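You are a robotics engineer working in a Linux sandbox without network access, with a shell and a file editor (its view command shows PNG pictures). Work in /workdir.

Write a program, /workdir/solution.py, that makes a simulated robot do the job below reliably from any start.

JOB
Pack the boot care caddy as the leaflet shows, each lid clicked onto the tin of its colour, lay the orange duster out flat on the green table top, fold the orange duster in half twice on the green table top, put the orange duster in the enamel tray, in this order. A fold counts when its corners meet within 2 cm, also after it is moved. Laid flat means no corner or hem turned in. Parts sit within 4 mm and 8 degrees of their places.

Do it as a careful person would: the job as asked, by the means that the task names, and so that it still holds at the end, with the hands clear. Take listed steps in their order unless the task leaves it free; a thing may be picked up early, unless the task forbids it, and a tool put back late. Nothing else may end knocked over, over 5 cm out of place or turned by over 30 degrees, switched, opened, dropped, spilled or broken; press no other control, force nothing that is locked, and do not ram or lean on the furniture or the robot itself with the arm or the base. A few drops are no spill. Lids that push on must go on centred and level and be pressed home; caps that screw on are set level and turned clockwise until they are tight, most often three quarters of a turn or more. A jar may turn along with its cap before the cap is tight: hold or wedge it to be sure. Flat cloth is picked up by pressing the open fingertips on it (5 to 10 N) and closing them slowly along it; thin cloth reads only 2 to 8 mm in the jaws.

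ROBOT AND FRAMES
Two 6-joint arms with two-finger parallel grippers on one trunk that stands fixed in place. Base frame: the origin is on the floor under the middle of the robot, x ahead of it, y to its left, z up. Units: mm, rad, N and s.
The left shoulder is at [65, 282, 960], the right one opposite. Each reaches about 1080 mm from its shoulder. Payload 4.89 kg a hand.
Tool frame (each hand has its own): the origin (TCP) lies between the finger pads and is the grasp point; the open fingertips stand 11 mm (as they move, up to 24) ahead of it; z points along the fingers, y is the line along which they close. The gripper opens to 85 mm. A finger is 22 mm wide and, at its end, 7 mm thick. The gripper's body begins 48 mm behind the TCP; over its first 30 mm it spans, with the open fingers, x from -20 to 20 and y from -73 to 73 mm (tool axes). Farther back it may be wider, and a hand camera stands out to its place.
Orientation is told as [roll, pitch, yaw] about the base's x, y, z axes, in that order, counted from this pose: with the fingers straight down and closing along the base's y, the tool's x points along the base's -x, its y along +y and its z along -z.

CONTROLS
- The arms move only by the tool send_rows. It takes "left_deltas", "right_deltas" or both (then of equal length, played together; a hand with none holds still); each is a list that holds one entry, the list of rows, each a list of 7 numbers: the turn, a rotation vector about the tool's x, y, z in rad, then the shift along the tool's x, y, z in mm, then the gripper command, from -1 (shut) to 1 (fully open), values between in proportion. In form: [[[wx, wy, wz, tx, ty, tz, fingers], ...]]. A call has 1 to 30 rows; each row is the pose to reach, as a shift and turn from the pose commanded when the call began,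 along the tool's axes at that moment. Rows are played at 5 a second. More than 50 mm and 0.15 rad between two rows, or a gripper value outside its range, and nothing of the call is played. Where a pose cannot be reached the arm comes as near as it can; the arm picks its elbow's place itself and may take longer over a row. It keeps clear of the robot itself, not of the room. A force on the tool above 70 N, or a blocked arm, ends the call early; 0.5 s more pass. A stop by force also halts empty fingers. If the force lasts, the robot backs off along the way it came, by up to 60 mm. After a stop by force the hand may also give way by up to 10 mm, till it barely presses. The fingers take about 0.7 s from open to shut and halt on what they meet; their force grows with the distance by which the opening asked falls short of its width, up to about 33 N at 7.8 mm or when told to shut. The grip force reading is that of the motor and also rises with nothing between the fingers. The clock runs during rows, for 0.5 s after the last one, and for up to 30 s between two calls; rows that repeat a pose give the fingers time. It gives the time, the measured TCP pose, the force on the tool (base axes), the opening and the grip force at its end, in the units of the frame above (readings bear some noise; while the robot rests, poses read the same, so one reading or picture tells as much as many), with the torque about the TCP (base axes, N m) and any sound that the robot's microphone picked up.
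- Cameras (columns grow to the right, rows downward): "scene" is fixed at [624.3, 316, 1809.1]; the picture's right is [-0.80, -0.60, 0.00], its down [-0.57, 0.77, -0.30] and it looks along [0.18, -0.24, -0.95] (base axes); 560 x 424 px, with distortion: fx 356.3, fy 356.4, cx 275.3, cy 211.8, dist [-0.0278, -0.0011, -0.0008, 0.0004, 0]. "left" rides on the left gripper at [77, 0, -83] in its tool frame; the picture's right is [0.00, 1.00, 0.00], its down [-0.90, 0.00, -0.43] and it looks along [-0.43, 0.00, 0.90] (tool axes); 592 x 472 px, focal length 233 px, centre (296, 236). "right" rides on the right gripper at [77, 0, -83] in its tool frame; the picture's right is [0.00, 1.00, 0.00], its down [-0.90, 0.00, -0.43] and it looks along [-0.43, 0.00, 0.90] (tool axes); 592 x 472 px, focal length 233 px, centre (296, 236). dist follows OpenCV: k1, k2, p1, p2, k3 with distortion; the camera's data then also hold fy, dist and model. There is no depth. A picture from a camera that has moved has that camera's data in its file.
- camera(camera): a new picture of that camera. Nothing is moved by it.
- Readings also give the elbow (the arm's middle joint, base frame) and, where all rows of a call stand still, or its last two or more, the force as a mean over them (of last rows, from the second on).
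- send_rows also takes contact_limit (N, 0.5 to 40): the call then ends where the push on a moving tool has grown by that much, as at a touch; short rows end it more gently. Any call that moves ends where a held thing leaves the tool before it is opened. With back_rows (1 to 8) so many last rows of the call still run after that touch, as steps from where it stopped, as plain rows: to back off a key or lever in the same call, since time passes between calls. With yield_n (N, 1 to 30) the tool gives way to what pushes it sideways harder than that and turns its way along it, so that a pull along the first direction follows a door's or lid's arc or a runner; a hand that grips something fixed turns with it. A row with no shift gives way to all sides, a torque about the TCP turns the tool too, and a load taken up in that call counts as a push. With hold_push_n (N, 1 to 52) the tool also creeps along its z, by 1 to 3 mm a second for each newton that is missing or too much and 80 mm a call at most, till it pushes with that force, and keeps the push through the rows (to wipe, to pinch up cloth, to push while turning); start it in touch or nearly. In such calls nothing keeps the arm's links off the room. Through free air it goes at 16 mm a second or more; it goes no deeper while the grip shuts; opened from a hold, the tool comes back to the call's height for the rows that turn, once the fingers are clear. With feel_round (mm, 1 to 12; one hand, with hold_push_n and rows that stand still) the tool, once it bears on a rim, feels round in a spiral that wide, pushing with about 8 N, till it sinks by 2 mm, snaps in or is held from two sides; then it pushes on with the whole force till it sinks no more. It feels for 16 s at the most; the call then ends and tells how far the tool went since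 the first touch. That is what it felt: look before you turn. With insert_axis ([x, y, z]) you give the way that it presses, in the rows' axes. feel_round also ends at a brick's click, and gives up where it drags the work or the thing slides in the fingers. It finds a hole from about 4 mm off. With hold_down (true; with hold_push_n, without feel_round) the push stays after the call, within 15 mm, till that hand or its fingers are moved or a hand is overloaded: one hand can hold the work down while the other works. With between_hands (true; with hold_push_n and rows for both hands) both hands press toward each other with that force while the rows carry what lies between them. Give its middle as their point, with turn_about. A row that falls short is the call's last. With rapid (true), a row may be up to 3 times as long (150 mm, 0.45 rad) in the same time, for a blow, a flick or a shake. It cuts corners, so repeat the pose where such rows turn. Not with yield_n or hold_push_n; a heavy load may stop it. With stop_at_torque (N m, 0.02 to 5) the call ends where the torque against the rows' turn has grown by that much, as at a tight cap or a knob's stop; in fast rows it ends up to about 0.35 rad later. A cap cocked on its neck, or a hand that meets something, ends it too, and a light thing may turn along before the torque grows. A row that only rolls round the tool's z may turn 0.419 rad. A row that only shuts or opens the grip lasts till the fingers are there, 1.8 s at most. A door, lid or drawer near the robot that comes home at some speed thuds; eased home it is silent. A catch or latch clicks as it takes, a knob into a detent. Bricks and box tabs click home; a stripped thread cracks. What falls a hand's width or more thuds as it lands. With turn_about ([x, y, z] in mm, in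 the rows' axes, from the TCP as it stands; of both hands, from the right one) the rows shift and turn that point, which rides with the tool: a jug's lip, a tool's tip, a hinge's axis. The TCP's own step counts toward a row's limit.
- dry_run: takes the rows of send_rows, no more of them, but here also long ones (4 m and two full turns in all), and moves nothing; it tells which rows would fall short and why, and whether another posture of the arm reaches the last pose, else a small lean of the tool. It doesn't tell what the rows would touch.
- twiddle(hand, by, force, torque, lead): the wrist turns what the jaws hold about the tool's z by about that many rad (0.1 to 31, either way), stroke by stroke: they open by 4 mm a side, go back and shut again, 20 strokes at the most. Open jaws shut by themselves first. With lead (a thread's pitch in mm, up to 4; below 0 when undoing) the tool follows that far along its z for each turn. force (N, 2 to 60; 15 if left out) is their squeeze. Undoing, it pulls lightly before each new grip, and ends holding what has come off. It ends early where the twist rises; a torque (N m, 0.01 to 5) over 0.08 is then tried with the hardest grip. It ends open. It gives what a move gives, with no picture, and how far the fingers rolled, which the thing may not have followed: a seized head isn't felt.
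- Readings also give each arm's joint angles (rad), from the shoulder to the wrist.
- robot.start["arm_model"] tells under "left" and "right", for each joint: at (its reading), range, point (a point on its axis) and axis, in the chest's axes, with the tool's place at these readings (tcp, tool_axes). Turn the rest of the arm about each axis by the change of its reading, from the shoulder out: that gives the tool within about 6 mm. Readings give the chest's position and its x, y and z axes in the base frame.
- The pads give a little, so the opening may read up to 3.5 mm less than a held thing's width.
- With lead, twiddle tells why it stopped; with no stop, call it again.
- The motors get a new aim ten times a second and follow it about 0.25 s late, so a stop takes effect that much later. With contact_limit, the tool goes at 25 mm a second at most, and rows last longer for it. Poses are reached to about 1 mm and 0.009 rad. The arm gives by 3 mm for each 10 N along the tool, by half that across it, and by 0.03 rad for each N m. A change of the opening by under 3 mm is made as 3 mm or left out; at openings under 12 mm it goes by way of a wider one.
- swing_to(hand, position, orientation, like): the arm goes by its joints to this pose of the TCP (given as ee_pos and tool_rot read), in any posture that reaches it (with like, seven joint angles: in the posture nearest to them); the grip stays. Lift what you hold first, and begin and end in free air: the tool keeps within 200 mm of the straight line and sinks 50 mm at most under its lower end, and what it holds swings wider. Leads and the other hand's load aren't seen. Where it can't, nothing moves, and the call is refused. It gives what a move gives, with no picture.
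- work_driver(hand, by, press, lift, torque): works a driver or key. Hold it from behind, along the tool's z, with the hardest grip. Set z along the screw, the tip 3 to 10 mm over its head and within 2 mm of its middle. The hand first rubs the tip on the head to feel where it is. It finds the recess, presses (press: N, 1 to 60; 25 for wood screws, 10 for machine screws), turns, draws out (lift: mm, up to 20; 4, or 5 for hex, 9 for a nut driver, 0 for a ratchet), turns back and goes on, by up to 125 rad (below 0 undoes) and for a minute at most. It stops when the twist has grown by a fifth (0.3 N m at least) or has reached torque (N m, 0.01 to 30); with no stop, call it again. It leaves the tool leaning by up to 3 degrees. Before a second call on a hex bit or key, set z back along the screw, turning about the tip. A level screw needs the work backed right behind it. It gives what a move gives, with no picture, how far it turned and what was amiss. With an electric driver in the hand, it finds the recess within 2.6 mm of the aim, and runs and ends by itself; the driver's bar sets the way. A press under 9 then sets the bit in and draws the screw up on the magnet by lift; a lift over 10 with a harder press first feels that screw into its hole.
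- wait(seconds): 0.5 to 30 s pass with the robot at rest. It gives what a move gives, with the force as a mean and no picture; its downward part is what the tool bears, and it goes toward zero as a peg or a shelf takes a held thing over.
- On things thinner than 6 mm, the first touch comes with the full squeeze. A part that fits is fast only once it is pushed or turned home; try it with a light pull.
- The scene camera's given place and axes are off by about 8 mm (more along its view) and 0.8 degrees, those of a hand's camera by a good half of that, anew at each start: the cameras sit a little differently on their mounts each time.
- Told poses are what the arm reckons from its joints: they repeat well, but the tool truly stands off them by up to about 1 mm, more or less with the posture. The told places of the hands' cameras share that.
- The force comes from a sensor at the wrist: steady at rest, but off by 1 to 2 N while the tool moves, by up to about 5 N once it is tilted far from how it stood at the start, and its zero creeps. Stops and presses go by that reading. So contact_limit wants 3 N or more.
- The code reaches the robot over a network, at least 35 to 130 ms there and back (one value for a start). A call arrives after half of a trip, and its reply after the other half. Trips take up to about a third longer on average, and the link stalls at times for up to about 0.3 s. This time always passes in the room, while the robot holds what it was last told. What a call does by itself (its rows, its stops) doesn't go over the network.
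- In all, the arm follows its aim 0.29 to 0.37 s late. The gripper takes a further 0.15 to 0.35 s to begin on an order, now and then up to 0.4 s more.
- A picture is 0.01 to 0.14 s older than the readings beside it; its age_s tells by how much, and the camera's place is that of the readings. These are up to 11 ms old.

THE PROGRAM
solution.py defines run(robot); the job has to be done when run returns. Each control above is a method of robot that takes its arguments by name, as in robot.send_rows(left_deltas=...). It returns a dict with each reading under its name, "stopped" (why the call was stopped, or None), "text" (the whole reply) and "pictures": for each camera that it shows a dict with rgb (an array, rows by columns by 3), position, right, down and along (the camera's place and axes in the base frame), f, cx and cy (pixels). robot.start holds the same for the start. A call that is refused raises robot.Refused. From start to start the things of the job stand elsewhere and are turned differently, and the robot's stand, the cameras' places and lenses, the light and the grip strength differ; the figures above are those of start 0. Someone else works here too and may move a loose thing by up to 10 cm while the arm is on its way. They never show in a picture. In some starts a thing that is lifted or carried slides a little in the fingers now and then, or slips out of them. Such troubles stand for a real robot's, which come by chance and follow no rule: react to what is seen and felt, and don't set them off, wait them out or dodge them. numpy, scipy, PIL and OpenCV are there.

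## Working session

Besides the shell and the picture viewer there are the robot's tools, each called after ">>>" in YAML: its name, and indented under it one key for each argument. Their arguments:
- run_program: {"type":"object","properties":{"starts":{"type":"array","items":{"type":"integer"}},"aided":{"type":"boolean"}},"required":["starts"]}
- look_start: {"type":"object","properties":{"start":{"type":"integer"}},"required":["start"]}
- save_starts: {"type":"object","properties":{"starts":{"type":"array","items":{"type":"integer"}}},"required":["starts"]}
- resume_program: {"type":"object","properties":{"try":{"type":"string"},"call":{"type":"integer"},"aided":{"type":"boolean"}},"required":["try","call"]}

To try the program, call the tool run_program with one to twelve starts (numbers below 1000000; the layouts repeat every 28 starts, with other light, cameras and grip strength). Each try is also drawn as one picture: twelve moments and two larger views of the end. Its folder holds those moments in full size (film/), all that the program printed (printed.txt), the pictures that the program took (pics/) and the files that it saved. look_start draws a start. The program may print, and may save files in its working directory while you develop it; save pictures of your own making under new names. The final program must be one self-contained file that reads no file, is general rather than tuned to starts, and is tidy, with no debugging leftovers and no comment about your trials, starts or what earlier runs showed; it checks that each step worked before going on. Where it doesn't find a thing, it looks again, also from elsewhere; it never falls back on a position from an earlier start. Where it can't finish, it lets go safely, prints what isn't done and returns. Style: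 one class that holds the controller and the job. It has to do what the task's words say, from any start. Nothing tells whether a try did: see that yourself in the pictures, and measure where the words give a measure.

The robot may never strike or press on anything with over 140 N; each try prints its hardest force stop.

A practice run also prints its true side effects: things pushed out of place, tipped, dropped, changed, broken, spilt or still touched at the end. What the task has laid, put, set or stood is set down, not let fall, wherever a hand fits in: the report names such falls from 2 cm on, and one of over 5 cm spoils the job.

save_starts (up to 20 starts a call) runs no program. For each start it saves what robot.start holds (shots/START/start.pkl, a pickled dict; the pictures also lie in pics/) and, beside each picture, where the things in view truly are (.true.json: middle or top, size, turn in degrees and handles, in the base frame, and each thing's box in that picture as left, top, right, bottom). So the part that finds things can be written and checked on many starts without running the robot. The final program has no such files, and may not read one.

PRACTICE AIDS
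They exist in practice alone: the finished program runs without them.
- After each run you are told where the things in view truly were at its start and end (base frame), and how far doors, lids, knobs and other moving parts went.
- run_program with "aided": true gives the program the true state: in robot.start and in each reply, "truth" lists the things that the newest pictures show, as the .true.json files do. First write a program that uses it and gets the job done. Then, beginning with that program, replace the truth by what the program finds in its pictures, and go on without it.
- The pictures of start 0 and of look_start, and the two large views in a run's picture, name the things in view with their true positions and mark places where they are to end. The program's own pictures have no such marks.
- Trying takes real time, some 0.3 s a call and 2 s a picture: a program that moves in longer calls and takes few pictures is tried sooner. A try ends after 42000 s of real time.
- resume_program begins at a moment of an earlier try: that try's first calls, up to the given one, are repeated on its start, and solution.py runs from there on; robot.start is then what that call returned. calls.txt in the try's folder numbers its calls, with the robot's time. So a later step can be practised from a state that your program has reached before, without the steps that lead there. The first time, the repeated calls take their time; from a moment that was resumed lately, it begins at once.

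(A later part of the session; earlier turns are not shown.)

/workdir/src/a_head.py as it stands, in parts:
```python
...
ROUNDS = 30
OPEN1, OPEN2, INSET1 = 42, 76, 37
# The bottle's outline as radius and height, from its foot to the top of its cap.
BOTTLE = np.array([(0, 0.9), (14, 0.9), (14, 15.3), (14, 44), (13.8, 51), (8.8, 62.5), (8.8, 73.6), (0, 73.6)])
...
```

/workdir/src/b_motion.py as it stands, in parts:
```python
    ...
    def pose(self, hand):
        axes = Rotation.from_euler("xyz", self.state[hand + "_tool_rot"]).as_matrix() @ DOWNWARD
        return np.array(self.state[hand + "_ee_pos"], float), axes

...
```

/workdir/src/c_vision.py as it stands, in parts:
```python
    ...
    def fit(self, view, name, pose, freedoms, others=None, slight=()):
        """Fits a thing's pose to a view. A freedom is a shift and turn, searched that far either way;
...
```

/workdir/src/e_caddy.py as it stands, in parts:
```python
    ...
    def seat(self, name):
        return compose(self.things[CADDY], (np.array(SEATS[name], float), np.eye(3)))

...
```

```bash
cd /workdir && sed -n 341,669p src/f_cloth.py
```

```text
        self.play({hand: [(*self.pose(hand), opening) for opening in (15.0, 30.0, 40.0, 40.0, 40.0)] for hand in hands})
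        for hand in hands:
            del self.pinched[hand]
        self.rise(hands)

    def carry(self, *stations, **options):
        """Leads the pinching hands through stations: {hand: (place, heading of the pinch)}. They turn as far
        as the wrists allow, and two hands lean away from each other as far as the arms need."""
        yaws, full = {hand: split(self.pose(hand)[1])[1] for hand in stations[0]}, []
        neutral = {hand: yaws[hand] + self.posture(hand, self.pose(hand))[2] - self.posture(hand, self.pose(hand))[1]
                   for hand in yaws}
        for station in stations:
            for hand, (place, inward) in station.items():
                middle = neutral[hand] + self.posture(hand, (place, DOWNWARD))[1]
                yaws[hand] = np.clip(yaws[hand] + wrap(inward + self.pinched[hand] - yaws[hand]), middle - 2.7, middle + 2.7)
            leans = dict.fromkeys(station, np.zeros(3))
            for lean in np.arange(0, 0.6, 0.06) if len(station) == 2 else ():
                apart = unit(station["left"][0] - station["right"][0])
                leans = {hand: lean * SIDE[hand] * np.cross(UP, apart) for hand in SIDE}
                if self.gap({hand: self.leaned(hand, station[hand][0], turn(leans[hand]) @ tool_axes(yaws[hand]))
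                             for hand in SIDE}) > 30:
                    break
            full.append({hand: (place, yaws[hand], leans[hand]) for hand, (place, _) in station.items()})
        stopped = self.sweep(*full, **options)
        self.check_grip()
        if stopped and "contact_limit" not in options:
            raise RuntimeError(stopped)
        return stopped

    def span(self):
        return (self.tip("left") - self.tip("right"))[:2] if len(self.pinched) == 2 else np.zeros(2)

    def hang(self, place, height, across, inwards=None):
        """Lifts the pinched duster so high and takes it to a place, with the line from the right hand
        to the left one heading across, and the pinches on these headings."""
        hands, span = list(self.pinched), self.span()
        middle, half = np.mean([self.tip(hand)[:2] for hand in hands], 0), np.linalg.norm(span) / 2
        swing = wrap(across - heading(span)) if half else 0.0
        before = {hand: self.inward(hand) for hand in hands}
        turns = {hand: swing + (wrap(inwards[hand] - swing - before[hand]) if inwards else 0) for hand in hands}

        def station(share, level):
            return {hand: (at(middle + share * (place - middle) + SIDE[hand] * half * toward(heading(span) + share * swing),
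                              TABLE + level), before[hand] + share * turns[hand]) for hand in hands}

        self.carry(station(0, 100), step=20)
        self.carry(*[station(share, height) for share in np.linspace(0, 1, 5)], settle=2)

    def lay(self, origin, direction, course, slack=0.0):
        """Leads the hanging duster along a course of distances from an origin and heights over the table."""
        span = self.span() - slack * unit(self.span())
        self.carry(*[{hand: (at(origin + along * direction + SIDE[hand] * span / 2, TABLE + height), self.inward(hand))
                      for hand in self.pinched} for along, height in course], step=25, settle=1)
        self.dbg2('laid')  #DBG

    def trail(self, end, direction, length):
        """Drags out on the table a duster that hangs by up to length, until the hands are at the end."""
        self.lay(end, direction, [(-length - 70, length + 15), (10 - length, length - 35), (-20, 22), (0, 12)])
        self.duster = end - direction * length / 2

    # ---------------------------------------------------------------- laying the duster flat

    def hold_tray(self, hand):
        """Presses on the tray's floor, so that cloth which has caught on its rim does not take it along."""
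        outward = unit((self.things[TRAY][0] - self.shoulder(hand)) * (1, 1, 0))
        place = self.things[TRAY][0] - 25 * outward
        stance = heading(outward), 0.6 * np.cross(outward, UP)
        self.sweep({hand: (place + 150 * UP - 60 * outward, *stance)}, {hand: (place + 25 * UP, *stance)},
                   opening=0, step=45, settle=1)
        self.sweep({hand: (place - 3 * UP, *stance)}, contact_limit=5)
        self.press(hand, 35, 5, hold_down=True)

    def lift_heap(self, seen, attempt):
        """Pinches the heaped duster off its middle and draws it up clear of the table; gives the hand."""
        hand = min(SIDE, key=lambda hand: np.linalg.norm(seen.centre - self.shoulder(hand)[:2]))
        tray, axes = self.things[TRAY]
        corners = [corner for corner in self.corners(seen.rim)
                   if distance_to("tray", (at(corner.tip, TABLE + 9) - tray) @ axes) > 20
                   and self.stances(hand, corner.tip + 42 * corner.inward, corner.inward, 0, 48)]
        corners.sort(key=lambda corner: np.linalg.norm(corner.tip - self.bench.centre))
        inward = unit(seen.centre - self.bench.centre)
        corners.append(SimpleNamespace(tip=seen.centre - 60 * inward, inward=inward))
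        corner = corners[attempt % len(corners)]
        caught = (distance_to("tray", (np.c_[seen.rim, 0 * seen.rim[:, 0] + TABLE + 9] - tray) @ axes).min() < 15
                  and np.linalg.norm(tray - self.shoulder(OTHER[hand])) < 1110)
        if caught:
            self.sweep({hand: (at(corner.tip, TABLE + 160), 0.0, np.zeros(3))}, step=45)
            self.hold_tray(OTHER[hand])
        self.pinch_corners({hand: corner}, {hand: 0.0}, clear=45)
        place = self.tip(hand)
        self.carry({hand: (at(place, TABLE + 170), self.inward(hand))}, step=18)
        self.carry({hand: (at(place, TABLE + 400), self.inward(hand))})
        if caught:
            self.move(OTHER[hand], raised(self.pose(OTHER[hand]), 60))
        self.park(OTHER[hand])
        return hand

    def pinch_trailing(self, hand, direction, reach, swing):
        """With the other hand still holding, finds the corner that trailed after a lay and pinches it."""
        expected = self.tip(OTHER[hand])[:2] + reach
        seen = self.silhouette(self.look_at(hand, at(expected, TABLE), 300, opening=85), expected)
        self.dbg_cloth(seen)  #DBG
        if seen is None:
            raise RuntimeError("the duster's corner is not to be seen")
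        self.pinch_corners({hand: self.corner(seen.rim, np.argmin(seen.rim @ direction))}, {hand: swing})

    def open_out(self, seen, attempt):
        """Gets two neighbouring corners of the heaped duster into the hands. Dragged from any point, it trails
        a corner; dragged from that corner and that point, it trails the next corner."""
        first = self.lift_heap(seen, attempt)
        second, side = OTHER[first], SIDE[first]
        end, direction, _ = self.site(patch((-340, -200), (-50, 50)), patch((-440, 30), (-100, 100)),
                                      {first: [(0, 0), (-400, 0)], second: [(-280, 0)]}, side * 1.3)
        self.carry({first: (at(end - 420 * toward(direction), TABLE + 390), self.inward(first))}, settle=2)
        self.trail(end, toward(direction), 350)
        self.pinch_trailing(second, toward(direction), -280 * toward(direction), 0.0)
        direction = heading(self.bench.ahead) - 0.4 * side
        end = self.bench.centre + 80 * toward(direction)
        self.hang(end - 315 * toward(direction), 285, direction + np.pi / 2)
        self.trail(end, toward(direction), 245)
        self.let_go([first])
        self.pinch_trailing(first, toward(direction), 230 * toward(direction + np.pi - 0.5 * side), -0.5 * side)

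    def spread(self, end):
        """Stretches the duster between two neighbouring corners and lays it out toward the robot,
        letting go so far from the table's edge."""
        edge, ahead, aside = self.bench.edge, self.bench.ahead, self.bench.aside
        place, length = edge + 275 * ahead, SHEET - 50
        self.hang(place, length + 45, heading(aside), {hand: heading(-side * aside) for hand, side in SIDE.items()})
        self.carry({hand: (at(place + SIDE[hand] * 135 * aside, TABLE + length + 45), self.inward(hand)) for hand in SIDE},
                   contact_limit=4)
        self.dbg2('taut')  #DBG
        self.dbg_hang()  #DBG
        self.lay(edge, ahead, [(275, length + 12), (185, length - 45), (end, 22)], slack=6)
        self.let_go(list(SIDE))
        self.duster = edge + (end + 100) * ahead

    def draw_back(self):
        """Slides the duster that hangs over the table's edge onto the bench, by its far corners."""
        ahead, aside, rim = self.bench.ahead, self.bench.aside, self.see_duster().rim
        tips = {hand: rim[np.argmax(rim @ (ahead + side * aside))] for hand, side in SIDE.items()}
        middle, half = np.mean(list(tips.values()), 0), np.linalg.norm(tips["left"] - tips["right"]) / 2
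        along = unit(tips["left"] - tips["right"])
        self.slide({hand: (middle + side * (half - 20) * along - 20 * toward(heading(along) - np.pi / 2),
                           self.bench.centre + side * (half - 20) * aside + (SHEET / 2 - 20) * ahead)
                    for hand, side in SIDE.items()})
        self.duster = self.bench.centre

    def find_hem(self, seen):
        """The best pair of corners that look like the ends of a hem and lie side by side for the hands."""
        best = None
        for a, b in itertools.permutations(self.corners(seen.rim), 2):
            edge = seen.rim[np.arange(a.index, a.index + (b.index - a.index) % len(seen.rim)) % len(seen.rim)]
            along, length = unit(b.tip - a.tip), np.linalg.norm(b.tip - a.tip)
            bow = abs((edge - a.tip) @ (-along[1], along[0])).max()
            forward = along @ self.bench.aside
            flaw = (abs(length - SHEET) + bow + a.blunt + b.blunt + 20 * (abs(a.angle - np.pi / 2) + abs(b.angle - np.pi / 2)))
            cost = flaw + 20 * (forward > 0)
            self.P('hem', a.tip, b.tip, round(length), round(bow), round(flaw)) if flaw < 150 else 0  #DBG
            if abs(forward) > 0.6 and flaw < 90 and (best is None or cost < best.cost):
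                best = SimpleNamespace(cost=cost, left=b if forward > 0 else a, right=a if forward > 0 else b)
        return best

    def pinch_hem(self, hem):
        corners = {"left": hem.left, "right": hem.right}
        self.pinch_corners(corners, {hand: wrap(heading(-SIDE[hand] * self.bench.aside) - heading(corner.inward))
                                     for hand, corner in corners.items()})

    def flatten(self, seen):
        """Gets a hem of the duster into the hands and lays the duster out from it. Once it lies nearly open,
        the pinched corners are left hanging over the table's edge, where they unroll."""
        hem = self.find_hem(seen)
        if hem:
            self.pinch_hem(hem)
        else:
            self.open_out(seen, next(self.lifts))
        if hem and seen.area > 0.6 * SHEET ** 2:
            self.spread(-20)
            self.draw_back()
        else:
            self.spread(45)

    # ---------------------------------------------------------------- folding

    def frame(self, seen):
        """The rectangle round the outline: its axes nearest to the bench's, its sides, how much of it
        the duster fills and how far the outline stays from its corners."""
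        box = cv2.boxPoints(cv2.minAreaRect(seen.rim.astype(np.float32))).astype(float)
        sides = np.roll(box, 1, 0) - box
        ahead, aside = (sides[np.argmax(unit(sides) @ axis)] for axis in (self.bench.ahead, self.bench.aside))
        depth, width = np.linalg.norm(ahead), np.linalg.norm(aside)
        return SimpleNamespace(ahead=unit(ahead), aside=unit(aside), depth=depth, width=width, fill=seen.area / depth / width,
                               miss=np.linalg.norm(seen.rim - box[:, None], axis=-1).min(1).max())

    def tip_over(self, direction, reach):
        """Lets go of a crease and nudges what stood between the fingers forward, without rubbing on it."""
        hands = list(self.pinched)
        self.pinched.clear()
        self.play({hand: [(*self.pose(hand), opening) for opening in (14.0, 26.0, 26.0, 26.0)] for hand in hands})
        self.play({hand: [(self.pose(hand)[0] + at(direction * share * reach, rise), self.pose(hand)[1], 26.0)
                          for share, rise in ((0.1, 7), (0.3, 10), (0.5, 10), (0.75, 10), (1, 12), (1, 20))] for hand in hands})
        self.rise(hands)

    def pinch_crease(self, spots, opening, thickness):
        """Raises a ridge at each spot; where a hand has not caught every layer, smooths them out again."""
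        if not self.pinch(spots, opening) or min(self.width(hand) for hand in spots) < thickness:
            hands = list(self.pinched)
            self.pinched.clear()
            if hands:
                self.play({hand: [(*self.pose(hand), width) for width in np.arange(12.0, opening + 4, 6)] for hand in hands},
                          hold_push_n=6.0)
                self.rise(hands)
            raise RuntimeError("the duster's crease was not caught")

    def fold(self, places, across, opening, thickness):
        """Lifts the duster by a crease through these places, so that its halves hang from it,
        and draws it back over the table's edge, which combs them even."""
        edge, ahead, aside = self.bench.edge, self.bench.ahead, self.bench.aside
        spots = {hand: (place, across, wrap(heading(ahead) - heading(across))) for hand, place in places.items()}
        self.pinch_crease(spots, opening, thickness)
        self.hang(edge - 40 * ahead, 170, heading(aside), dict.fromkeys(spots, heading(ahead)))
        self.dbg_hang()  #DBG
        self.lay(edge, ahead, [(-40, 35), (20, 30), (120, 15), (205, 6)])
        self.dbg_hang()  #DBG
        self.tip_over(ahead, 38)
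        self.duster, self.crease = edge + 145 * ahead, ahead

    def fold_first(self, seen):
        frame = self.frame(seen)
        self.fold({hand: seen.centre + side * (SHEET / 2 - 37) * frame.aside for hand, side in SIDE.items()},
                  frame.ahead, OPEN1, 1.5)

    def tray_hand(self):
        """The hand nearer to the tray; the other one is taken out of its way."""
        hand = min(SIDE, key=lambda hand: np.linalg.norm(self.things[TRAY][0] - self.shoulder(hand)))
        self.park(OTHER[hand])
        return hand

    def fold_second(self, seen):
        hand = self.tray_hand()
        self.fold({hand: seen.centre}, -SIDE[hand] * self.frame(seen).aside, OPEN2, 3.2)

    def gateway(self):
        """The way from the bench into the tray: the middle of the rim, the direction there,
        and the place and direction in which the folded duster waits before it."""
        tray, axes = self.things[TRAY]
        along = self.bench.aside * np.sign((tray[:2] - self.bench.centre) @ self.bench.aside)
        half, into = max(((SIZE["tray"][k], sign * axes[:2, k]) for k in (0, 1) for sign in (-1, 1)),
                         key=lambda way: way[1] @ along)
        rim, lane = tray[:2] - half * into, unit(into + along)
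        place = rim - 150 * lane
        place += self.bench.ahead * max(100 - (place - self.bench.edge) @ self.bench.ahead, 0)
        return SimpleNamespace(rim=rim, into=into, half=half, lane=lane, place=place)

    def steer(self, hand, start, row, goal, swing):
        """Slides and turns the folded duster under the open fingertips."""
        self.touch_down({hand: (start, row, swing)}, 85.0, 5.0)
        position, axes = self.pose(hand)
        offset, count = position - at(start, position[2]), int(max(np.linalg.norm(goal - start) / 12, abs(swing) / 0.1)) + 1
        shares = np.minimum(np.arange(1, count + 3) / count, 1)
        self.play({hand: [(at(start + share * (goal - start), position[2]) + spin(share * swing) @ offset,
                           spin(share * swing) @ axes, 85.0) for share in shares]}, hold_push_n=5.0)
        self.rise([hand])
        self.duster, self.crease = goal, toward(heading(self.crease) + swing)

    def stow(self, seen):
        """Turns the folded duster's crease to face the tray. Once it does, turns it up and draws it
        over the rim into the tray, never lifting the duster clear."""
        self.see_tray([])
        hand, gate, frame = self.tray_hand(), self.gateway(), self.frame(seen)
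        front = max((frame.ahead, frame.aside, -frame.ahead, -frame.aside), key=lambda axis: axis @ self.crease)
        swing = wrap(heading(gate.lane) - heading(front))
        if abs(swing) > 0.25 or np.linalg.norm(seen.centre - gate.place) > 35:
            return self.steer(hand, seen.centre, toward(heading(front) + np.pi / 2), gate.place, swing)
        crease = seen.centre + front * np.percentile((seen.rim - seen.centre) @ front, 90)
        if not self.pinch({hand: (crease - 3 * front, -front, wrap(heading(gate.into) - heading(front)))}, 46, 0.5):
            raise RuntimeError("the folded duster was not caught")
        self.carry({hand: (at(crease - 6 * front, TABLE + 30), heading(-front))},
                   {hand: (at(gate.rim - 40 * gate.into, TABLE + 56), heading(-gate.into))}, step=20)
        self.lay(gate.rim, gate.into, [(40, 52), (110, 32), (gate.half + 52, 15)])
        self.tip_over(gate.into, 18)
        self.duster = self.things[TRAY][0][:2]

    def progress(self, seen, before):
        """How many of the duster's four steps are seen to be done, when so many were before the last move."""
        frame = self.frame(seen)
        corners = self.corners(seen.rim)
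        tray, axes = self.things[TRAY]
        self.P('frame', round(np.degrees(heading(frame.ahead)), 1), round(frame.depth), round(frame.width), 'fill', round(frame.fill, 3), 'miss', round(frame.miss), 'blunt', np.array([c.blunt for c in corners]), np.degrees([c.angle for c in corners]).round())  #DBG
        if seen.area > 0.94 * SHEET ** 2 and frame.miss < 15 and len(corners) == 4 and max(c.blunt for c in corners) < 6:
            return 1
        if before in (1, 2) and frame.depth < 175 and frame.width > 280 and frame.fill > 0.9:
            return 2
        if before in (2, 3) and max(frame.depth, frame.width) < 180 and frame.fill > 0.87:
            return 4 if before == 3 and np.all(abs((seen.rim - tray[:2]) @ axes[:2, :2]) < np.add(SIZE["tray"][:2], 5)) else 3
        return 0

    def put_down(self):
        """After a mishap, lays down on the bench whatever the hands still hold."""
        for hand in [hand for hand in self.pinched if self.width(hand) < 0.8]:
            self.let_go([hand])
            self.park(hand)
        if self.pinched:
            middle = np.mean([self.tip(hand) for hand in self.pinched], 0)
            height, self.duster = middle[2] - TABLE, middle[:2]
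            if height > 30:
                self.duster, direction = self.bench.centre, unit(self.bench.centre - middle[:2])
                self.lay(self.bench.centre, direction, [(-min(height / 2, np.linalg.norm(self.duster - middle[:2])), height),
                                                        (min(height / 2, 100), 15)])
            self.let_go(list(self.pinched))

    def finish_duster(self):
        """Takes the duster through its four steps, each time by what is seen; gives how many are done."""
        steps, done = (self.flatten, self.fold_first, self.fold_second, self.stow), 0
        for _ in range(ROUNDS):
            try:
                self.put_down()
                if self.bench is None:
                    self.prepare_bench()
                seen = self.see_duster()
                done = self.progress(seen, done)
                self.dbg_round(done)  #DBG
                if done == len(steps):
                    break
                steps[done](seen)
            except (RuntimeError, self.robot.Refused) as trouble:
                print("Trying again:", trouble)
                self.P('TROUBLE', trouble, traceback.format_exc().count('\n'), [f.name for f in traceback.extract_tb(trouble.__traceback__)])  #DBG
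        return done
```

```bash
cd /workdir && cat src/e_caddy.py && cat src/z_debug.py
```

```text
    # ---------------------------------------------------------------- packing the caddy

    def seat(self, name):
        return compose(self.things[CADDY], (np.array(SEATS[name], float), np.eye(3)))

    @staticmethod
    def hold(shape, pitch, shift):
        """The tool's pose in the frame of a part that it grips at this pitch, so far from its middle."""
        axes = tool_axes(0, pitch)
        tip = np.array([shift + 6 * np.tan(pitch), 0, GRIP_HEIGHT[shape] + 11 * abs(np.sin(pitch))])
        return tip - fingertip(2 * SIZE[shape][1]) * axes[:, 2], axes

    def best_turn(self, name, pose, hold, spare, lift, rolls=(0,)):
        """The turn of a part about its upright axis, and its roll, that suit the hand best at this pose."""
        hand, shape = self.packer, shape_of(name)
        others = {other: place for other, place in self.things.items() if other != name}
        best = None
        for yaw in np.radians(np.arange(0, 360, 180 if shape == "brush" else 12)):
            for roll in rolls:
                twist = spin(yaw) @ turn((roll, 0, 0))
                tool = compose((pose[0], pose[1] @ twist), hold)
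                if self.reaches(hand, tool, 3) and self.reaches(hand, raised(tool, lift), 3):
                    room = self.room(tool, 2 * SIZE[shape][1] + spare, others)
                    cost = (160 * abs(roll) + 1.5 * abs(self.posture(hand, tool)[2])
                            - 0.4 * min(room, 15) - 5 * min(room - 1.5, 0))
                    if best is None or cost < best.cost:
                        best = SimpleNamespace(cost=cost, twist=twist, roll=roll, room=room, tool=tool)
                    break
        return best

    def plan(self, name):
        """Chooses how to hold a part so that the hand reaches, and has room at, both ends of its way."""
        shape = shape_of(name)
        rolls = np.radians(sorted(np.arange(-18, 19, 1.5), key=abs)) if shape == "brush" else (0,)
        pitches = np.radians(sorted(np.arange(-30, 31, 5), key=abs))
        best = None
        for pitch, shift in itertools.product(pitches, (0, -12, 12, -24, 24) if shape == "brush" else (0,)):
            cost = 20 * abs(pitch) + 0.1 * abs(shift)
            if best and cost - 10 > best.cost:
                continue
            hold = self.hold(shape, pitch, shift)
            put = self.best_turn(name, self.seat(name), hold, 5, 28, rolls)
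            take = put and self.best_turn(name, self.things[name], hold, 12, 40, rolls[:13])
            if take and (best is None or cost + put.cost + take.cost < best.cost):
                best = SimpleNamespace(cost=cost + put.cost + take.cost, hold=hold, put=put, take=take)
        return best

    def take(self, name):
        """Picks a part up from the table; gives the plan by which it is held."""
        hand, shape = self.packer, shape_of(name)
        width, height = 2 * SIZE[shape][1], SIZE[shape][2]
        for _ in range(4):
            if name not in self.things and not self.search(name):
                return None
            plan, before = self.plan(name), self.things[name]
            if plan is None:
                return None
            opening = width + np.clip(8 + plan.take.room, 7, 16)
            over = raised(plan.take.tool, 92 - GRIP_HEIGHT[shape])
            self.travel(hand, over, over[0][2], opening=opening, settle=2)
            if not self.update(self.look(hand), before[0], 170, name):
                self.search(name)
                continue
            plan = self.plan(name)
            if plan is None or np.linalg.norm(self.things[name][0] - before[0]) > 25:
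                continue
            tool = plan.take.tool
            opening = width + np.clip(8 + plan.take.room, 7, 16)
            self.travel(hand, raised(tool, max(height, 34) + 8 - GRIP_HEIGHT[shape]), over[0][2] - 3,
                        opening=opening, settle=1)
            if not self.move(hand, tool, contact_limit=5):
                self.grip(hand, 0)
                if abs(self.width(hand) - width + 0.5) < 3:
                    return plan
                self.grip(hand, opening)
            self.move(hand, raised(self.pose(hand), 80))
        return None

    def holds(self, name):
        return abs(self.width(self.packer) - 2 * SIZE[shape_of(name)][1] + 0.5) < 4

    def carry_height(self, name, goal):
        """The level of a carried part's foot that takes it and the hand over all that stands on its way."""
        start, level = self.pose(self.packer)[0], TABLE + 62
        for other, (position, _) in self.things.items():
            gap = min(np.linalg.norm((start + share * (goal - start) - position)[:2]) for share in np.linspace(0, 1, 30))
            if other != name and gap < 130:
                level = max(level, position[2] + SIZE[shape_of(other)][2] + 12)
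        return level

    def see_in_hand(self, view, name, held):
        """Where a held part sits in the tool's frame, as it may have slid or tipped between the pads."""
        tool = self.pose(self.packer)
        expected = compose(tool, held)
        lengthwise, closing, upright = expected[1].T

        def shift(direction, size):
            return (*size * direction, 0, 0, 0)

        def tip(size):
            return (*np.cross(upright * SIZE[shape_of(name)][2], size * closing), *size * closing)

        firm = self.fit(view, name, expected, [shift(lengthwise, 2.5)], slight=[shift(closing, 2)])
        loose = [self.fit(view, name, expected, [shift(lengthwise, size), shift(upright, size), tip(0.03 * size)],
                          slight=[shift(closing, 2)]) for size in (3, 7, 14)]
        fit = min(filter(None, loose), key=lambda fit: fit.error, default=None)
        self.dbg_hand(name, view, firm, fit, expected)  #DBG
        if firm and (fit is None or firm.error < fit.error + (0.35 if name == "black brush" else 0.15)):
            fit = firm
        return compose(invert(tool), fit.pose) if fit and fit.support > 0.6 else None

    def see_caddy(self, view, others):
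        """Brings the caddy's pose up to date from a view; tells how far it had moved."""
        before = self.things[CADDY]
        fit = self.fit(view, CADDY, before, self.level_freedoms("caddy", 6), others)
        if not fit or fit.support < 0.7:
            fit = self.detect(view, [CADDY], before[0], 260).get(CADDY)
        self.dbg_caddy(view, fit)  #DBG
        if not fit or fit.support < 0.7:
            return None
        self.things[CADDY] = fit.pose
        self.things.update({name: self.seat(name) for name in self.packed})
        return np.linalg.norm(fit.pose[0] - before[0]) + 100 * np.linalg.norm(fit.pose[1][:, 0] - before[1][:, 0])

    def over_seat(self, name, plan, held, height):
        """The tool pose that has a held part's foot so high over its seat, as upright as the arm can make it."""
        position, axes = self.seat(name)
        planned = axes @ plan.put.twist @ plan.hold[1]
        tipped = Rotation.from_matrix(axes @ plan.put.twist @ held[1].T @ planned.T).as_rotvec()
        for share in (1, 0.75, 0.5, 0.25, 0) if np.linalg.norm(tipped) > 0.05 else (0,):
            tool = turn(share * tipped) @ planned
            pose = position - tool @ held[0], tool
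            if self.reaches(self.packer, raised(pose, 20)):
                break
        return raised(pose, height)

    def sight_seat(self, name, plan, held):
        """Hovers over a part's seat until the caddy is seen to stand still; gives how the part is held."""
        hand = self.packer
        for attempt in range(5):
            seat = self.seat(name)[0]
            over = self.over_seat(name, plan, held, TABLE + 62 - seat[2])
            level = self.carry_height(name, seat) + plan.hold[0][2]
            self.travel(hand, over, level, settle=2)
            for rise in (0, 70, 160):
                if rise:
                    self.move(hand, raised(over, rise), settle=2)
                if not self.holds(name):
                    return None
                view = self.look(hand)
                held = held if rise else self.see_in_hand(view, name, held) or held
                others = {other: pose for other, pose in self.things.items() if other != CADDY}
                moved = self.see_caddy(view, {**others, name: compose(self.pose(hand), held)})
                if moved is not None:
                    break
            if moved is None or moved < 12:
                break
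        return held

    def put(self, name, plan):
        """Carries the held part to its seat, sets it in and lets go."""
        hand, shape = self.packer, shape_of(name)
        held, depth = invert(plan.hold), 8 if shape == "lid" else 14
        del self.things[name]
        for _ in range(4):
            held = self.sight_seat(name, plan, held)
            if held is None:
                return False
            home = self.over_seat(name, plan, held, 0)
            for _ in range(2):
                self.move(hand, raised(home, depth + 4 + 14 * abs(plan.put.roll)), settle=1)
            self.move(hand, raised(home, -3), contact_limit=6)
            self.dbg('touch', name, self.pose(hand)[0] - home[0])  #DBG
            if self.pose(hand)[0][2] - home[0][2] > depth / 2 and self.holds(name):
                self.press(hand, 10, 3)
                self.dbg('pushed', name, self.pose(hand)[0] - home[0])  #DBG
            if self.pose(hand)[0][2] - home[0][2] > depth / 2 and self.holds(name):
                self.press(hand, 12, 5, feel_round=5)
                self.dbg('felt', name, self.pose(hand)[0] - home[0])  #DBG
                self.move(hand, raised(self.pose(hand), home[0][2] - 3 - self.pose(hand)[0][2]), contact_limit=6)
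                self.dbg('touch', name, self.pose(hand)[0] - home[0])  #DBG
            if self.pose(hand)[0][2] - home[0][2] < depth / 2:
                break
        else:
            return False
        self.grip(hand, 2 * SIZE[shape][1] + np.clip(3 + plan.put.room, 5, 10))
        self.move(hand, raised(self.pose(hand), 30 if shape == "lid" else 60))
        return True

    def click(self, name):
        """Presses a lid home on its tin with the shut fingertips."""
        hand, axes = self.packer, self.pose(self.packer)[1]
        lowest = fingertip(0) * axes[:, 2] - 9 * np.clip(10 * axes[2, 0], -1, 1) * axes[:, 0]
        top = self.seat(name)[0] + SIZE["lid"][2] * UP - lowest, axes
        self.move(hand, raised(top, 25), opening=0, settle=3)
        self.move(hand, raised(top, -3), contact_limit=5)
        self.dbg('on lid', name, self.pose(hand)[0] - top[0])  #DBG
        for _ in range(2):
            if not self.snapped():
                self.press(hand, 52, 8)
                self.dbg('pressed', name, self.pose(hand)[0] - top[0])  #DBG
        self.move(hand, raised(top, 50))
        return self.snapped()

    def snapped(self):
        return any("snap" in sound or "click" in sound for sound in self.heard)

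    def sits(self, name):
        """Looks whether a part stands in its seat, from a second side if the first leaves doubt."""
        others = {other: pose for other, pose in self.things.items() if other != CADDY}
        for twist in (0.0, 0.9):
            view = self.look_at(self.packer, self.seat(name)[0] + 20 * UP, 190, twist, opening=85)
            self.see_caddy(view, {**others, name: self.seat(name)})
            seat = self.seat(name)
            fit = self.fit(view, name, seat, self.level_freedoms(shape_of(name), 2), others)
            self.dbg_sits(name, view, fit, others)  #DBG
            if (fit and fit.support > (0.5 if shape_of(name) == "bottle" else 0.65) and np.linalg.norm(fit.pose[0] - seat[0]) < 4
                    and self.colour_match(view, name, fit.pose, others) > 0.5):
                return True
        return False

    def pack(self):
        for name in SEATS:
            for _ in range(3):
                plan = self.take(name)
                self.dbg_plan(name, plan)  #DBG
                self.heard.clear()
                if plan and self.put(name, plan) and (shape_of(name) != "lid" or self.click(name)) and self.sits(name):
                    self.packed.append(name)
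                    self.things[name] = self.seat(name)
                    break
            else:
                return False
        return True



import time, pickle, traceback
np.set_printoptions(precision=1, suppress=True, linewidth=200)
NAMES={'boot care caddy':'wooden caddy','black polish tin':'black tin','red polish tin':'red tin','green polish tin':'green tin','black tin lid':'black lid','red tin lid':'red lid','green tin lid':'green lid','black shoe brush':'black brush','yellow shoe brush':'yellow brush','leather oil bottle':'oil bottle'}
TRUTH={}; LOG=[]; T0=time.time()
def dprint(*a,**k):
    with open('dbg.txt','a') as f: print(*a,file=f)
class Spy:
    def __init__(s,r):
        s.r=r; s.start=r.start; s.Refused=r.Refused; s.n=0; s.take(r.start)
    def take(s,o):
        t=o.get('truth') or []
        for x in (t if isinstance(t,list) else t['things']): TRUTH[NAMES.get(x['name'],x['name'])]=dict(x,call=s.n)
        s.t=o.get('time_s',getattr(s,'t',0))
    def __getattr__(s,k):
        def f(**kw):
            s.n+=1; o=getattr(s.r,k)(**kw); s.take(o)
            extra=[l for l in o['text'].split('\n') if l and not l.startswith(('left','right','chest','time_s','truth')) ] if k!='camera' else []
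            if extra: dprint(f'   [{s.n} t={s.t}]',' | '.join(extra)[:330],flush=True)
            return o
        return f
def _P(self,*a): dprint(f'{self.robot.n:3} t={self.robot.t:.0f} r={time.time()-T0:.0f}',*a,flush=True)
def _err(name,pose):
    t=TRUTH.get(name)
    if not t: return ''
    c=pose[0]+pose[1][:,2]*SIZE[shape_of(name)][2]/2
    y=np.degrees(wrap(2*(heading(pose[1][:,0])-np.radians(t['yaw'])))/2) if shape_of(name) in('caddy','brush') else 0
    return f"err {c-t['centre']} yaw {y:.1f} tilt {np.degrees(np.arccos(pose[1][2,2])):.1f}/{t['tilt']} @{t['call']}"
def dbg(self,tag,name,*a):
    h=self.packer; _P(self,tag,name,*a,'F',self.force(h),'w',self.width(h))
def dbg_hand(self,name,view,firm,fit,exp):
    R=self.pose(self.packer)[1]
    _P(self,' inhand',name,*[f and f'e {f.error:.2f} s {f.support:.2f} d {(f.pose[0]-exp[0])@R} {np.degrees(Rotation.from_matrix(f.pose[1]@exp[1].T).as_rotvec()@R[:,1]):.1f} |' for f in(firm,fit)],'exp',_err(name,exp))
def dbg_sits(self,name,view,f,others):
    s=self.seat(name)
    _P(self,' SITS',name,f and f'e {f.error:.2f} s {f.support:.2f} shown {f.shown:.2f} col {self.colour_match(view,name,f.pose,others):.2f} d {f.pose[0]-s[0]}',_err(name,s))
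def dbg_caddy(self,view,fit):
    _P(self,' caddy',fit and (f'sup {fit.support:.2f} shown {fit.shown:.2f}',_err(CADDY,fit.pose)))
def dbg_plan(self,name,p):
    _P(self,'TOOK',name,p and f'pitch {np.degrees(np.arcsin(p.hold[1][0,2])):.0f} hold {p.hold[0]} room {p.take.room:.1f} {p.put.room:.1f} roll {np.degrees(p.put.roll):.1f} w {self.width(self.packer)}',name in self.things and _err(name,self.things[name]))
def dbg_survey(self):
    _P(self,'mount',{h:m*[1,1,1,1e3,1e3,1e3] for h,m in self.mount.items()},self.table and (self.table.axes[:,1]*100,self.table.low,self.table.high))
    for n in [CADDY,*SEATS]: dprint('    ',n,_err(n,self.things[n]) if n in self.things else 'MISSING')
for f in (dbg_sits,dbg,dbg_hand,dbg_caddy,dbg_plan,dbg_survey): setattr(Job,f.__name__,f)
Job.P=_P
_look=Job.look
def look(self,c):
    v=_look(self,c)
    LOG.append(dict(call=self.robot.n,camera=c,hands=v.hands,mount=dict(self.mount),things=dict(self.things),packed=list(self.packed),table=self.table,truth={k:x for k,x in TRUTH.items()},colour=dict(self.table_colour),extra=dict(bench=self.bench,duster=self.duster,crease=self.crease,pinched=dict(self.pinched))))
    pickle.dump(LOG,open('log.pkl','wb')); return v
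Job.look=look
import base64
def DT():
    d=TRUTH.get('orange duster',{}); return np.array(d.get('own_corners',np.zeros((4,3))),float)
def dbg2(self,tag):
    _P(self,tag,*[f'{h} tip {self.tip(h)} F {self.force(h)} w {self.width(h)} |' for h in SIDE if self.opening[h]<60])
def dbg_cloth(self,seen):
    d=TRUTH.get('orange duster',{})
    _P(self,'CLOTH',seen and f'area {seen.area:.0f} centre {seen.centre} cut {seen.cut}','open',d.get('lies_open'),'top',d.get('top_z'),DT().astype(int).tolist(),'@',d.get('call'))
    if seen is None: return
    c=np.round(seen.centre); pl=self.grid(c,220,1)
    im=np.ascontiguousarray(self.plan_view(seen.view,pl,TABLE+2,np.asarray(seen.view.lens['rgb']))[0][::-1,::-1,::-1])
    px=lambda p:(int(220-(p[1]-c[1])),int(220-(p[0]-c[0])))
    for q in seen.rim[::4]: cv2.circle(im,px(q),0,(255,255,0),-1)
    for k,q in enumerate(DT()): cv2.circle(im,px(q),3,(255,0,0),1); cv2.putText(im,f'{k}:{q[2]-740:.0f}',px(q+(0,-5,0)),0,.4,(255,0,0),1)
    cv2.putText(im,f"{self.robot.n} c{c.astype(int)} A{seen.area/900:.0f} open {d.get('lies_open')} top {d.get('top_z',0)-740:.0f}",(3,432),0,.45,(0,0,0),1)
    self.last=(im,px,f'cloth_{self.robot.n:03}.png'); cv2.imwrite(self.last[2],im)
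def dbg_tray(self,g,f):
    t=TRUTH.get('enamel tray',{}); _P(self,'TRAY',f'{g[0]:.2f}',f and f'{f.support:.2f} {f.shown:.2f} {f.pose[0]} {np.degrees(heading(f.pose[1][:,0])):.0f}',t.get('centre'),t.get('yaw'))
BUDGET=1000
def dbg_round(self,done):
    c=DT(); D=np.linalg.norm(c[:,None]-c,axis=-1); d=TRUTH.get('orange duster',{})
    _P(self,'ROUND done',done,'open',d.get('lies_open'),'top',d.get('top_z',740)-740,'pairs',np.sort(D[np.triu_indices(4,1)]).round())
    if self.robot.t>BUDGET and done==0: raise SystemError('budget')
Job.dbg_round=dbg_round
def dbg_hang(self):
    if HANG: self.look('scene'); self.dbg2('hang'); self.dbg_cloth(None)
HANG=True
Job.dbg_tray=dbg_tray; Job.dbg_hang=dbg_hang
def dbg_spots(self,spots,best):
    _P(self,'stance',best and {h:(round(np.degrees(wrap(w.yaw))),round(np.degrees(w.pitch))) for h,w in best[1].items()},best and round(best[0]))
    if not hasattr(self,"last"): return
    im,px,name=self.last
    for h,(p,u,*_) in spots.items():
        cv2.arrowedLine(im,px(p-23*u),px(p+23*u),(0,0,255) if h=='right' else (0,160,0),2)
    cv2.imwrite(name,im)
Job.dbg_spots=dbg_spots
Job.dbg2=dbg2; Job.dbg_cloth=dbg_cloth
def run(robot):
    try:
        j=Job(Spy(robot))
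        if robot.start['time_s']>1:
            states=pickle.loads(base64.b64decode(STATE))
            e=states[min(states,key=lambda t:abs(t-robot.start['time_s']))] if len(states)>1 else list(states.values())[0]
            for k,v in e.items(): setattr(j,k,v)
            for h in SIDE: j.opening[h]=0. if j.width(h)<12 else j.width(h)
            experiment(j)
        elif 'fresh' in globals(): fresh(j)
        else: j.run()
    except Exception: print(traceback.format_exc()[-700:])
```

```bash
cd /workdir && python - <<'E'
p='src/e_caddy.py'; s=open(p).read()
s=s.replace("np.linalg.norm(fit.pose[0] - seat[0]) < 4\n","np.linalg.norm(fit.pose[0] - seat[0]) < 5\n")
open(p,'w').write(s)
p='src/f_cloth.py'; s=open(p).read()
s=s.replace("OPEN1, 1.5","42, 1.5").replace("OPEN2, 3.2","76, 3.2")
open(p,'w').write(s)
p='src/a_head.py'; s=open(p).read()
s=s.replace("OPEN1, OPEN2, INSET1 = 42, 76, 37\n","")
open(p,'w').write(s)
E
./build.sh && python -c "import solution" && cat src/c_vision.py | head -120; cat dev/show.sh; cat dev/x.sh
```

```text
1805 solution.py
    # ---------------------------------------------------------------- pictures

    def prepare(self, camera, picture):
        """Turns a picture into a view, with its colours measured against the green of the table."""
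        rgb = cv2.GaussianBlur(np.asarray(picture["rgb"], np.float32), (0, 0), 0.7) + 8
        sample = rgb[::3, ::3].reshape(-1, 3)
        red, blue = (np.log(sample[:, k] / sample[:, 1]) for k in (0, 2))
        green = (red + blue < -0.2) & (red < -0.06) & (blue < 0.03) & (sample[:, 1] > 50)
        if green.sum() > 300:
            self.table_colour[camera] = np.median(sample[green], 0)
        image = (rgb / self.table_colour.get(camera, (120, 150, 125))).astype(np.float32)
        log = np.log(image)
        view = SimpleNamespace(
            camera=camera, image=image, lens=picture,
            tone=np.dstack([log[..., 0] - log[..., 1], log[..., 2] - log[..., 1], log[..., 1]]),
            slopes=[cv2.Sobel(image, cv2.CV_32F, 1 - k, k, scale=1 / 8) for k in (0, 1)],
            hands={hand: (*self.pose(hand), self.width(hand)) for hand in SIDE})
        self.aim(view)
        return view

    def camera_pose(self, view, mount):
        axes = np.array([view.lens[key] for key in ("right", "down", "along")], float).T
        return np.array(view.lens["position"], float) + axes @ mount[:3], axes @ turn(mount[3:])

    def aim(self, view):
        """Places a view's camera by what is known of its mount, and masks its own gripper."""
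        view.eye, view.axes = self.camera_pose(view, self.mount.get(view.camera, np.zeros(6)))
        hidden = np.zeros(view.image.shape[:2], np.uint8)
        if view.camera in SIDE:
            position, axes, width = view.hands[view.camera]
            for hull in hand_hulls(width):
                pixels = self.project(view, position + hull @ axes.T)
                cv2.fillConvexPoly(hidden, cv2.convexHull(pixels.round().astype(np.int32)), 1)
            margin = 9 if view.camera in self.calibrated else 25
            hidden = cv2.dilate(hidden, cv2.getStructuringElement(cv2.MORPH_ELLIPSE, (margin, margin)))
        hidden[:2] = hidden[-2:] = hidden[:, :2] = hidden[:, -2:] = 1
        view.free = 1 - hidden.astype(np.float32)

    def project(self, view, points, camera=None):
        eye, axes = camera or (view.eye, view.axes)
        local = (points - eye) @ axes
        depth = np.maximum(local[..., 2], 5)
        x, y = np.clip(local[..., 0] / depth, -9, 9), np.clip(local[..., 1] / depth, -9, 9)
        lens = view.lens
        if "dist" in lens:
            k1, k2, p1, p2, k3 = lens["dist"]
            r = np.minimum(x * x + y * y, 2)
            gain = 1 + r * (k1 + r * (k2 + r * k3))
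            x, y = (x * gain + 2 * p1 * x * y + p2 * (r + 2 * x * x),
                    y * gain + 2 * p2 * x * y + p1 * (r + 2 * y * y))
        return np.stack([lens["cx"] + lens["f"] * x, lens["cy"] + lens.get("fy", lens["f"]) * y], -1) - 0.5

    @staticmethod
    def sample(image, pixels):
        grid = pixels.reshape(-1, pixels.shape[-2], 2).astype(np.float32)
        values = cv2.remap(image, grid, None, cv2.INTER_LINEAR)
        return values.reshape(pixels.shape[:-1] + image.shape[2:])

    @staticmethod
    def grid(centre, reach, step):
        """Level places around a centre, indexed by x and then y."""
        offsets = np.arange(-int(reach / step), int(reach / step) + 1) * step
        return np.stack(np.meshgrid(centre[0] + offsets, centre[1] + offsets, indexing="ij"), -1)

    def plan_view(self, view, places, z, image=None):
        """What a view shows at these places on the level z, and where it shows anything."""
        pixels = self.project(view, np.dstack([places, np.full(places.shape[:2], z)]))
        return self.sample(view.tone if image is None else image, pixels), self.sample(view.free, pixels) > 0.99

    @staticmethod
    def likeness(tone, colour):
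        """From 0 to 1, how well tones fit a named colour."""
        red, blue, light = tone[..., 0], tone[..., 1], tone[..., 2]
        tests = {
            "table": lambda: ramp(red, 0.11, 0.05) * ramp(red, -0.25, -0.15) * ramp(abs(blue), 0.16, 0.09),
            "green": lambda: ramp(red, 0.07, 0.0),
            "red": lambda: ramp(red, 0.22, 0.3) * ramp(blue, -0.06, 0.03),
            "black": lambda: (ramp(red, 0.04, 0.09) * ramp(blue, 0.03, 0.08) * ramp(red - blue, 0.2, 0.1)
                              * ramp(light, 0.15, 0.0)),
            "yellow": lambda: ramp(red, 0.08, 0.14) * ramp(red, 0.5, 0.4) * ramp(light, -0.15, 0.0)
                              * ramp(red - blue + 0.5 * light, 0.2, 0.28) * ramp(red - blue, 0.06, 0.12),
            "pale": lambda: ramp(red, 0.04, 0.09) * ramp(red, 0.42, 0.32) * ramp(light, 0.02, 0.12),
            "orange": lambda: ramp(red, 0.25, 0.38) * ramp(blue, 0.08, -0.02),
            "brown": lambda: ramp(red, 0.3, 0.45) * ramp(light, 0.1, -0.1),
            "white": lambda: ramp(red, 0.05, 0.1) * ramp(blue, -0.02, 0.05) * ramp(light, -0.05, 0.1)}
        return tests[colour]()

    # ---------------------------------------------------------------- fitting shapes to edges

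    def in_sight(self, view, points, others):
        """Which points lie in the picture, with neither the gripper nor one of the others before them."""
        shown = self.sample(view.free, self.project(view, points)) > 0.99
        rays = points + unit(view.eye - points) * np.arange(4, 100, 4)[:, None, None]
        for name, (position, axes) in others.items():
            shown &= distance_to(shape_of(name), (rays - position) @ axes).min(0) > 1.5
        return shown

    def contrast(self, view, pixels, normals, signs):
        """Strength of the picture's edge across the normals."""
        slope = sum(self.sample(view.slopes[k], pixels) * normals[:, k, None] for k in (0, 1))
        return np.where(signs == 0, np.linalg.norm(slope, axis=-1), 1.7 * signs * slope[..., 2])

    def fit(self, view, name, pose, freedoms, others=None, slight=()):
        """Fits a thing's pose to a view. A freedom is a shift and turn, searched that far either way;
        the slight ones are only refined."""
        position, axes = pose
        searched, freedoms = len(freedoms), np.array([*freedoms, *slight], float)
        for reach in (None, None, 3.0, 2.0, 2.0):
            local, tangents, signs = outline(name, (view.eye - position) @ axes)
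            shown = self.in_sight(view, position + local @ axes.T, others or {})
            if shown.sum() < (35 if name == CADDY else 14):
                return None
            local, tangents, signs = local[shown], tangents[shown], signs[shown]
            arms = local @ axes.T
            pixels = self.project(view, position + arms)
            along = unit(self.project(view, position + arms + tangents @ axes.T) - pixels)
            normals = np.stack([-along[:, 1], along[:, 0]], 1)
            motions = np.array([freedom[:3] + np.cross(freedom[3:], arms) for freedom in freedoms])
            if reach is None:
                trials = np.array(list(itertools.product(np.linspace(-1, 1, 9), repeat=searched)))
#!/bin/bash
# show.sh RUNPREFIX : log and montage of the plan views
cd /workdir
for r in runs/$1*; do echo $r; tail -4 $r/printed.txt | grep -v '^$' | cut -c1-200; grep -v -e 'force on the tool changed' $r/dbg.txt | grep -v -E "${2:-zzzz}" | cut -c1-190; done
python3 mont.py v/a.png ${4:-4} ${3:-0.9} $(ls runs/$1*/cloth_*.png runs/$1*/near_*.png 2>/dev/null | sed -E 's/(.*)\/([a-z]+)_([0-9]+)\.png/\1 \3 &/' | sort | cut -d' ' -f3)
#!/bin/bash
# x.sh TEMPLATE RUN:call 'python assignments'
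cd /workdir; (cat dev/lab2.py; echo "$3"; cat dev/$1.tmpl) > dev/cur.py; dev/res.sh dev/cur.py $2
```

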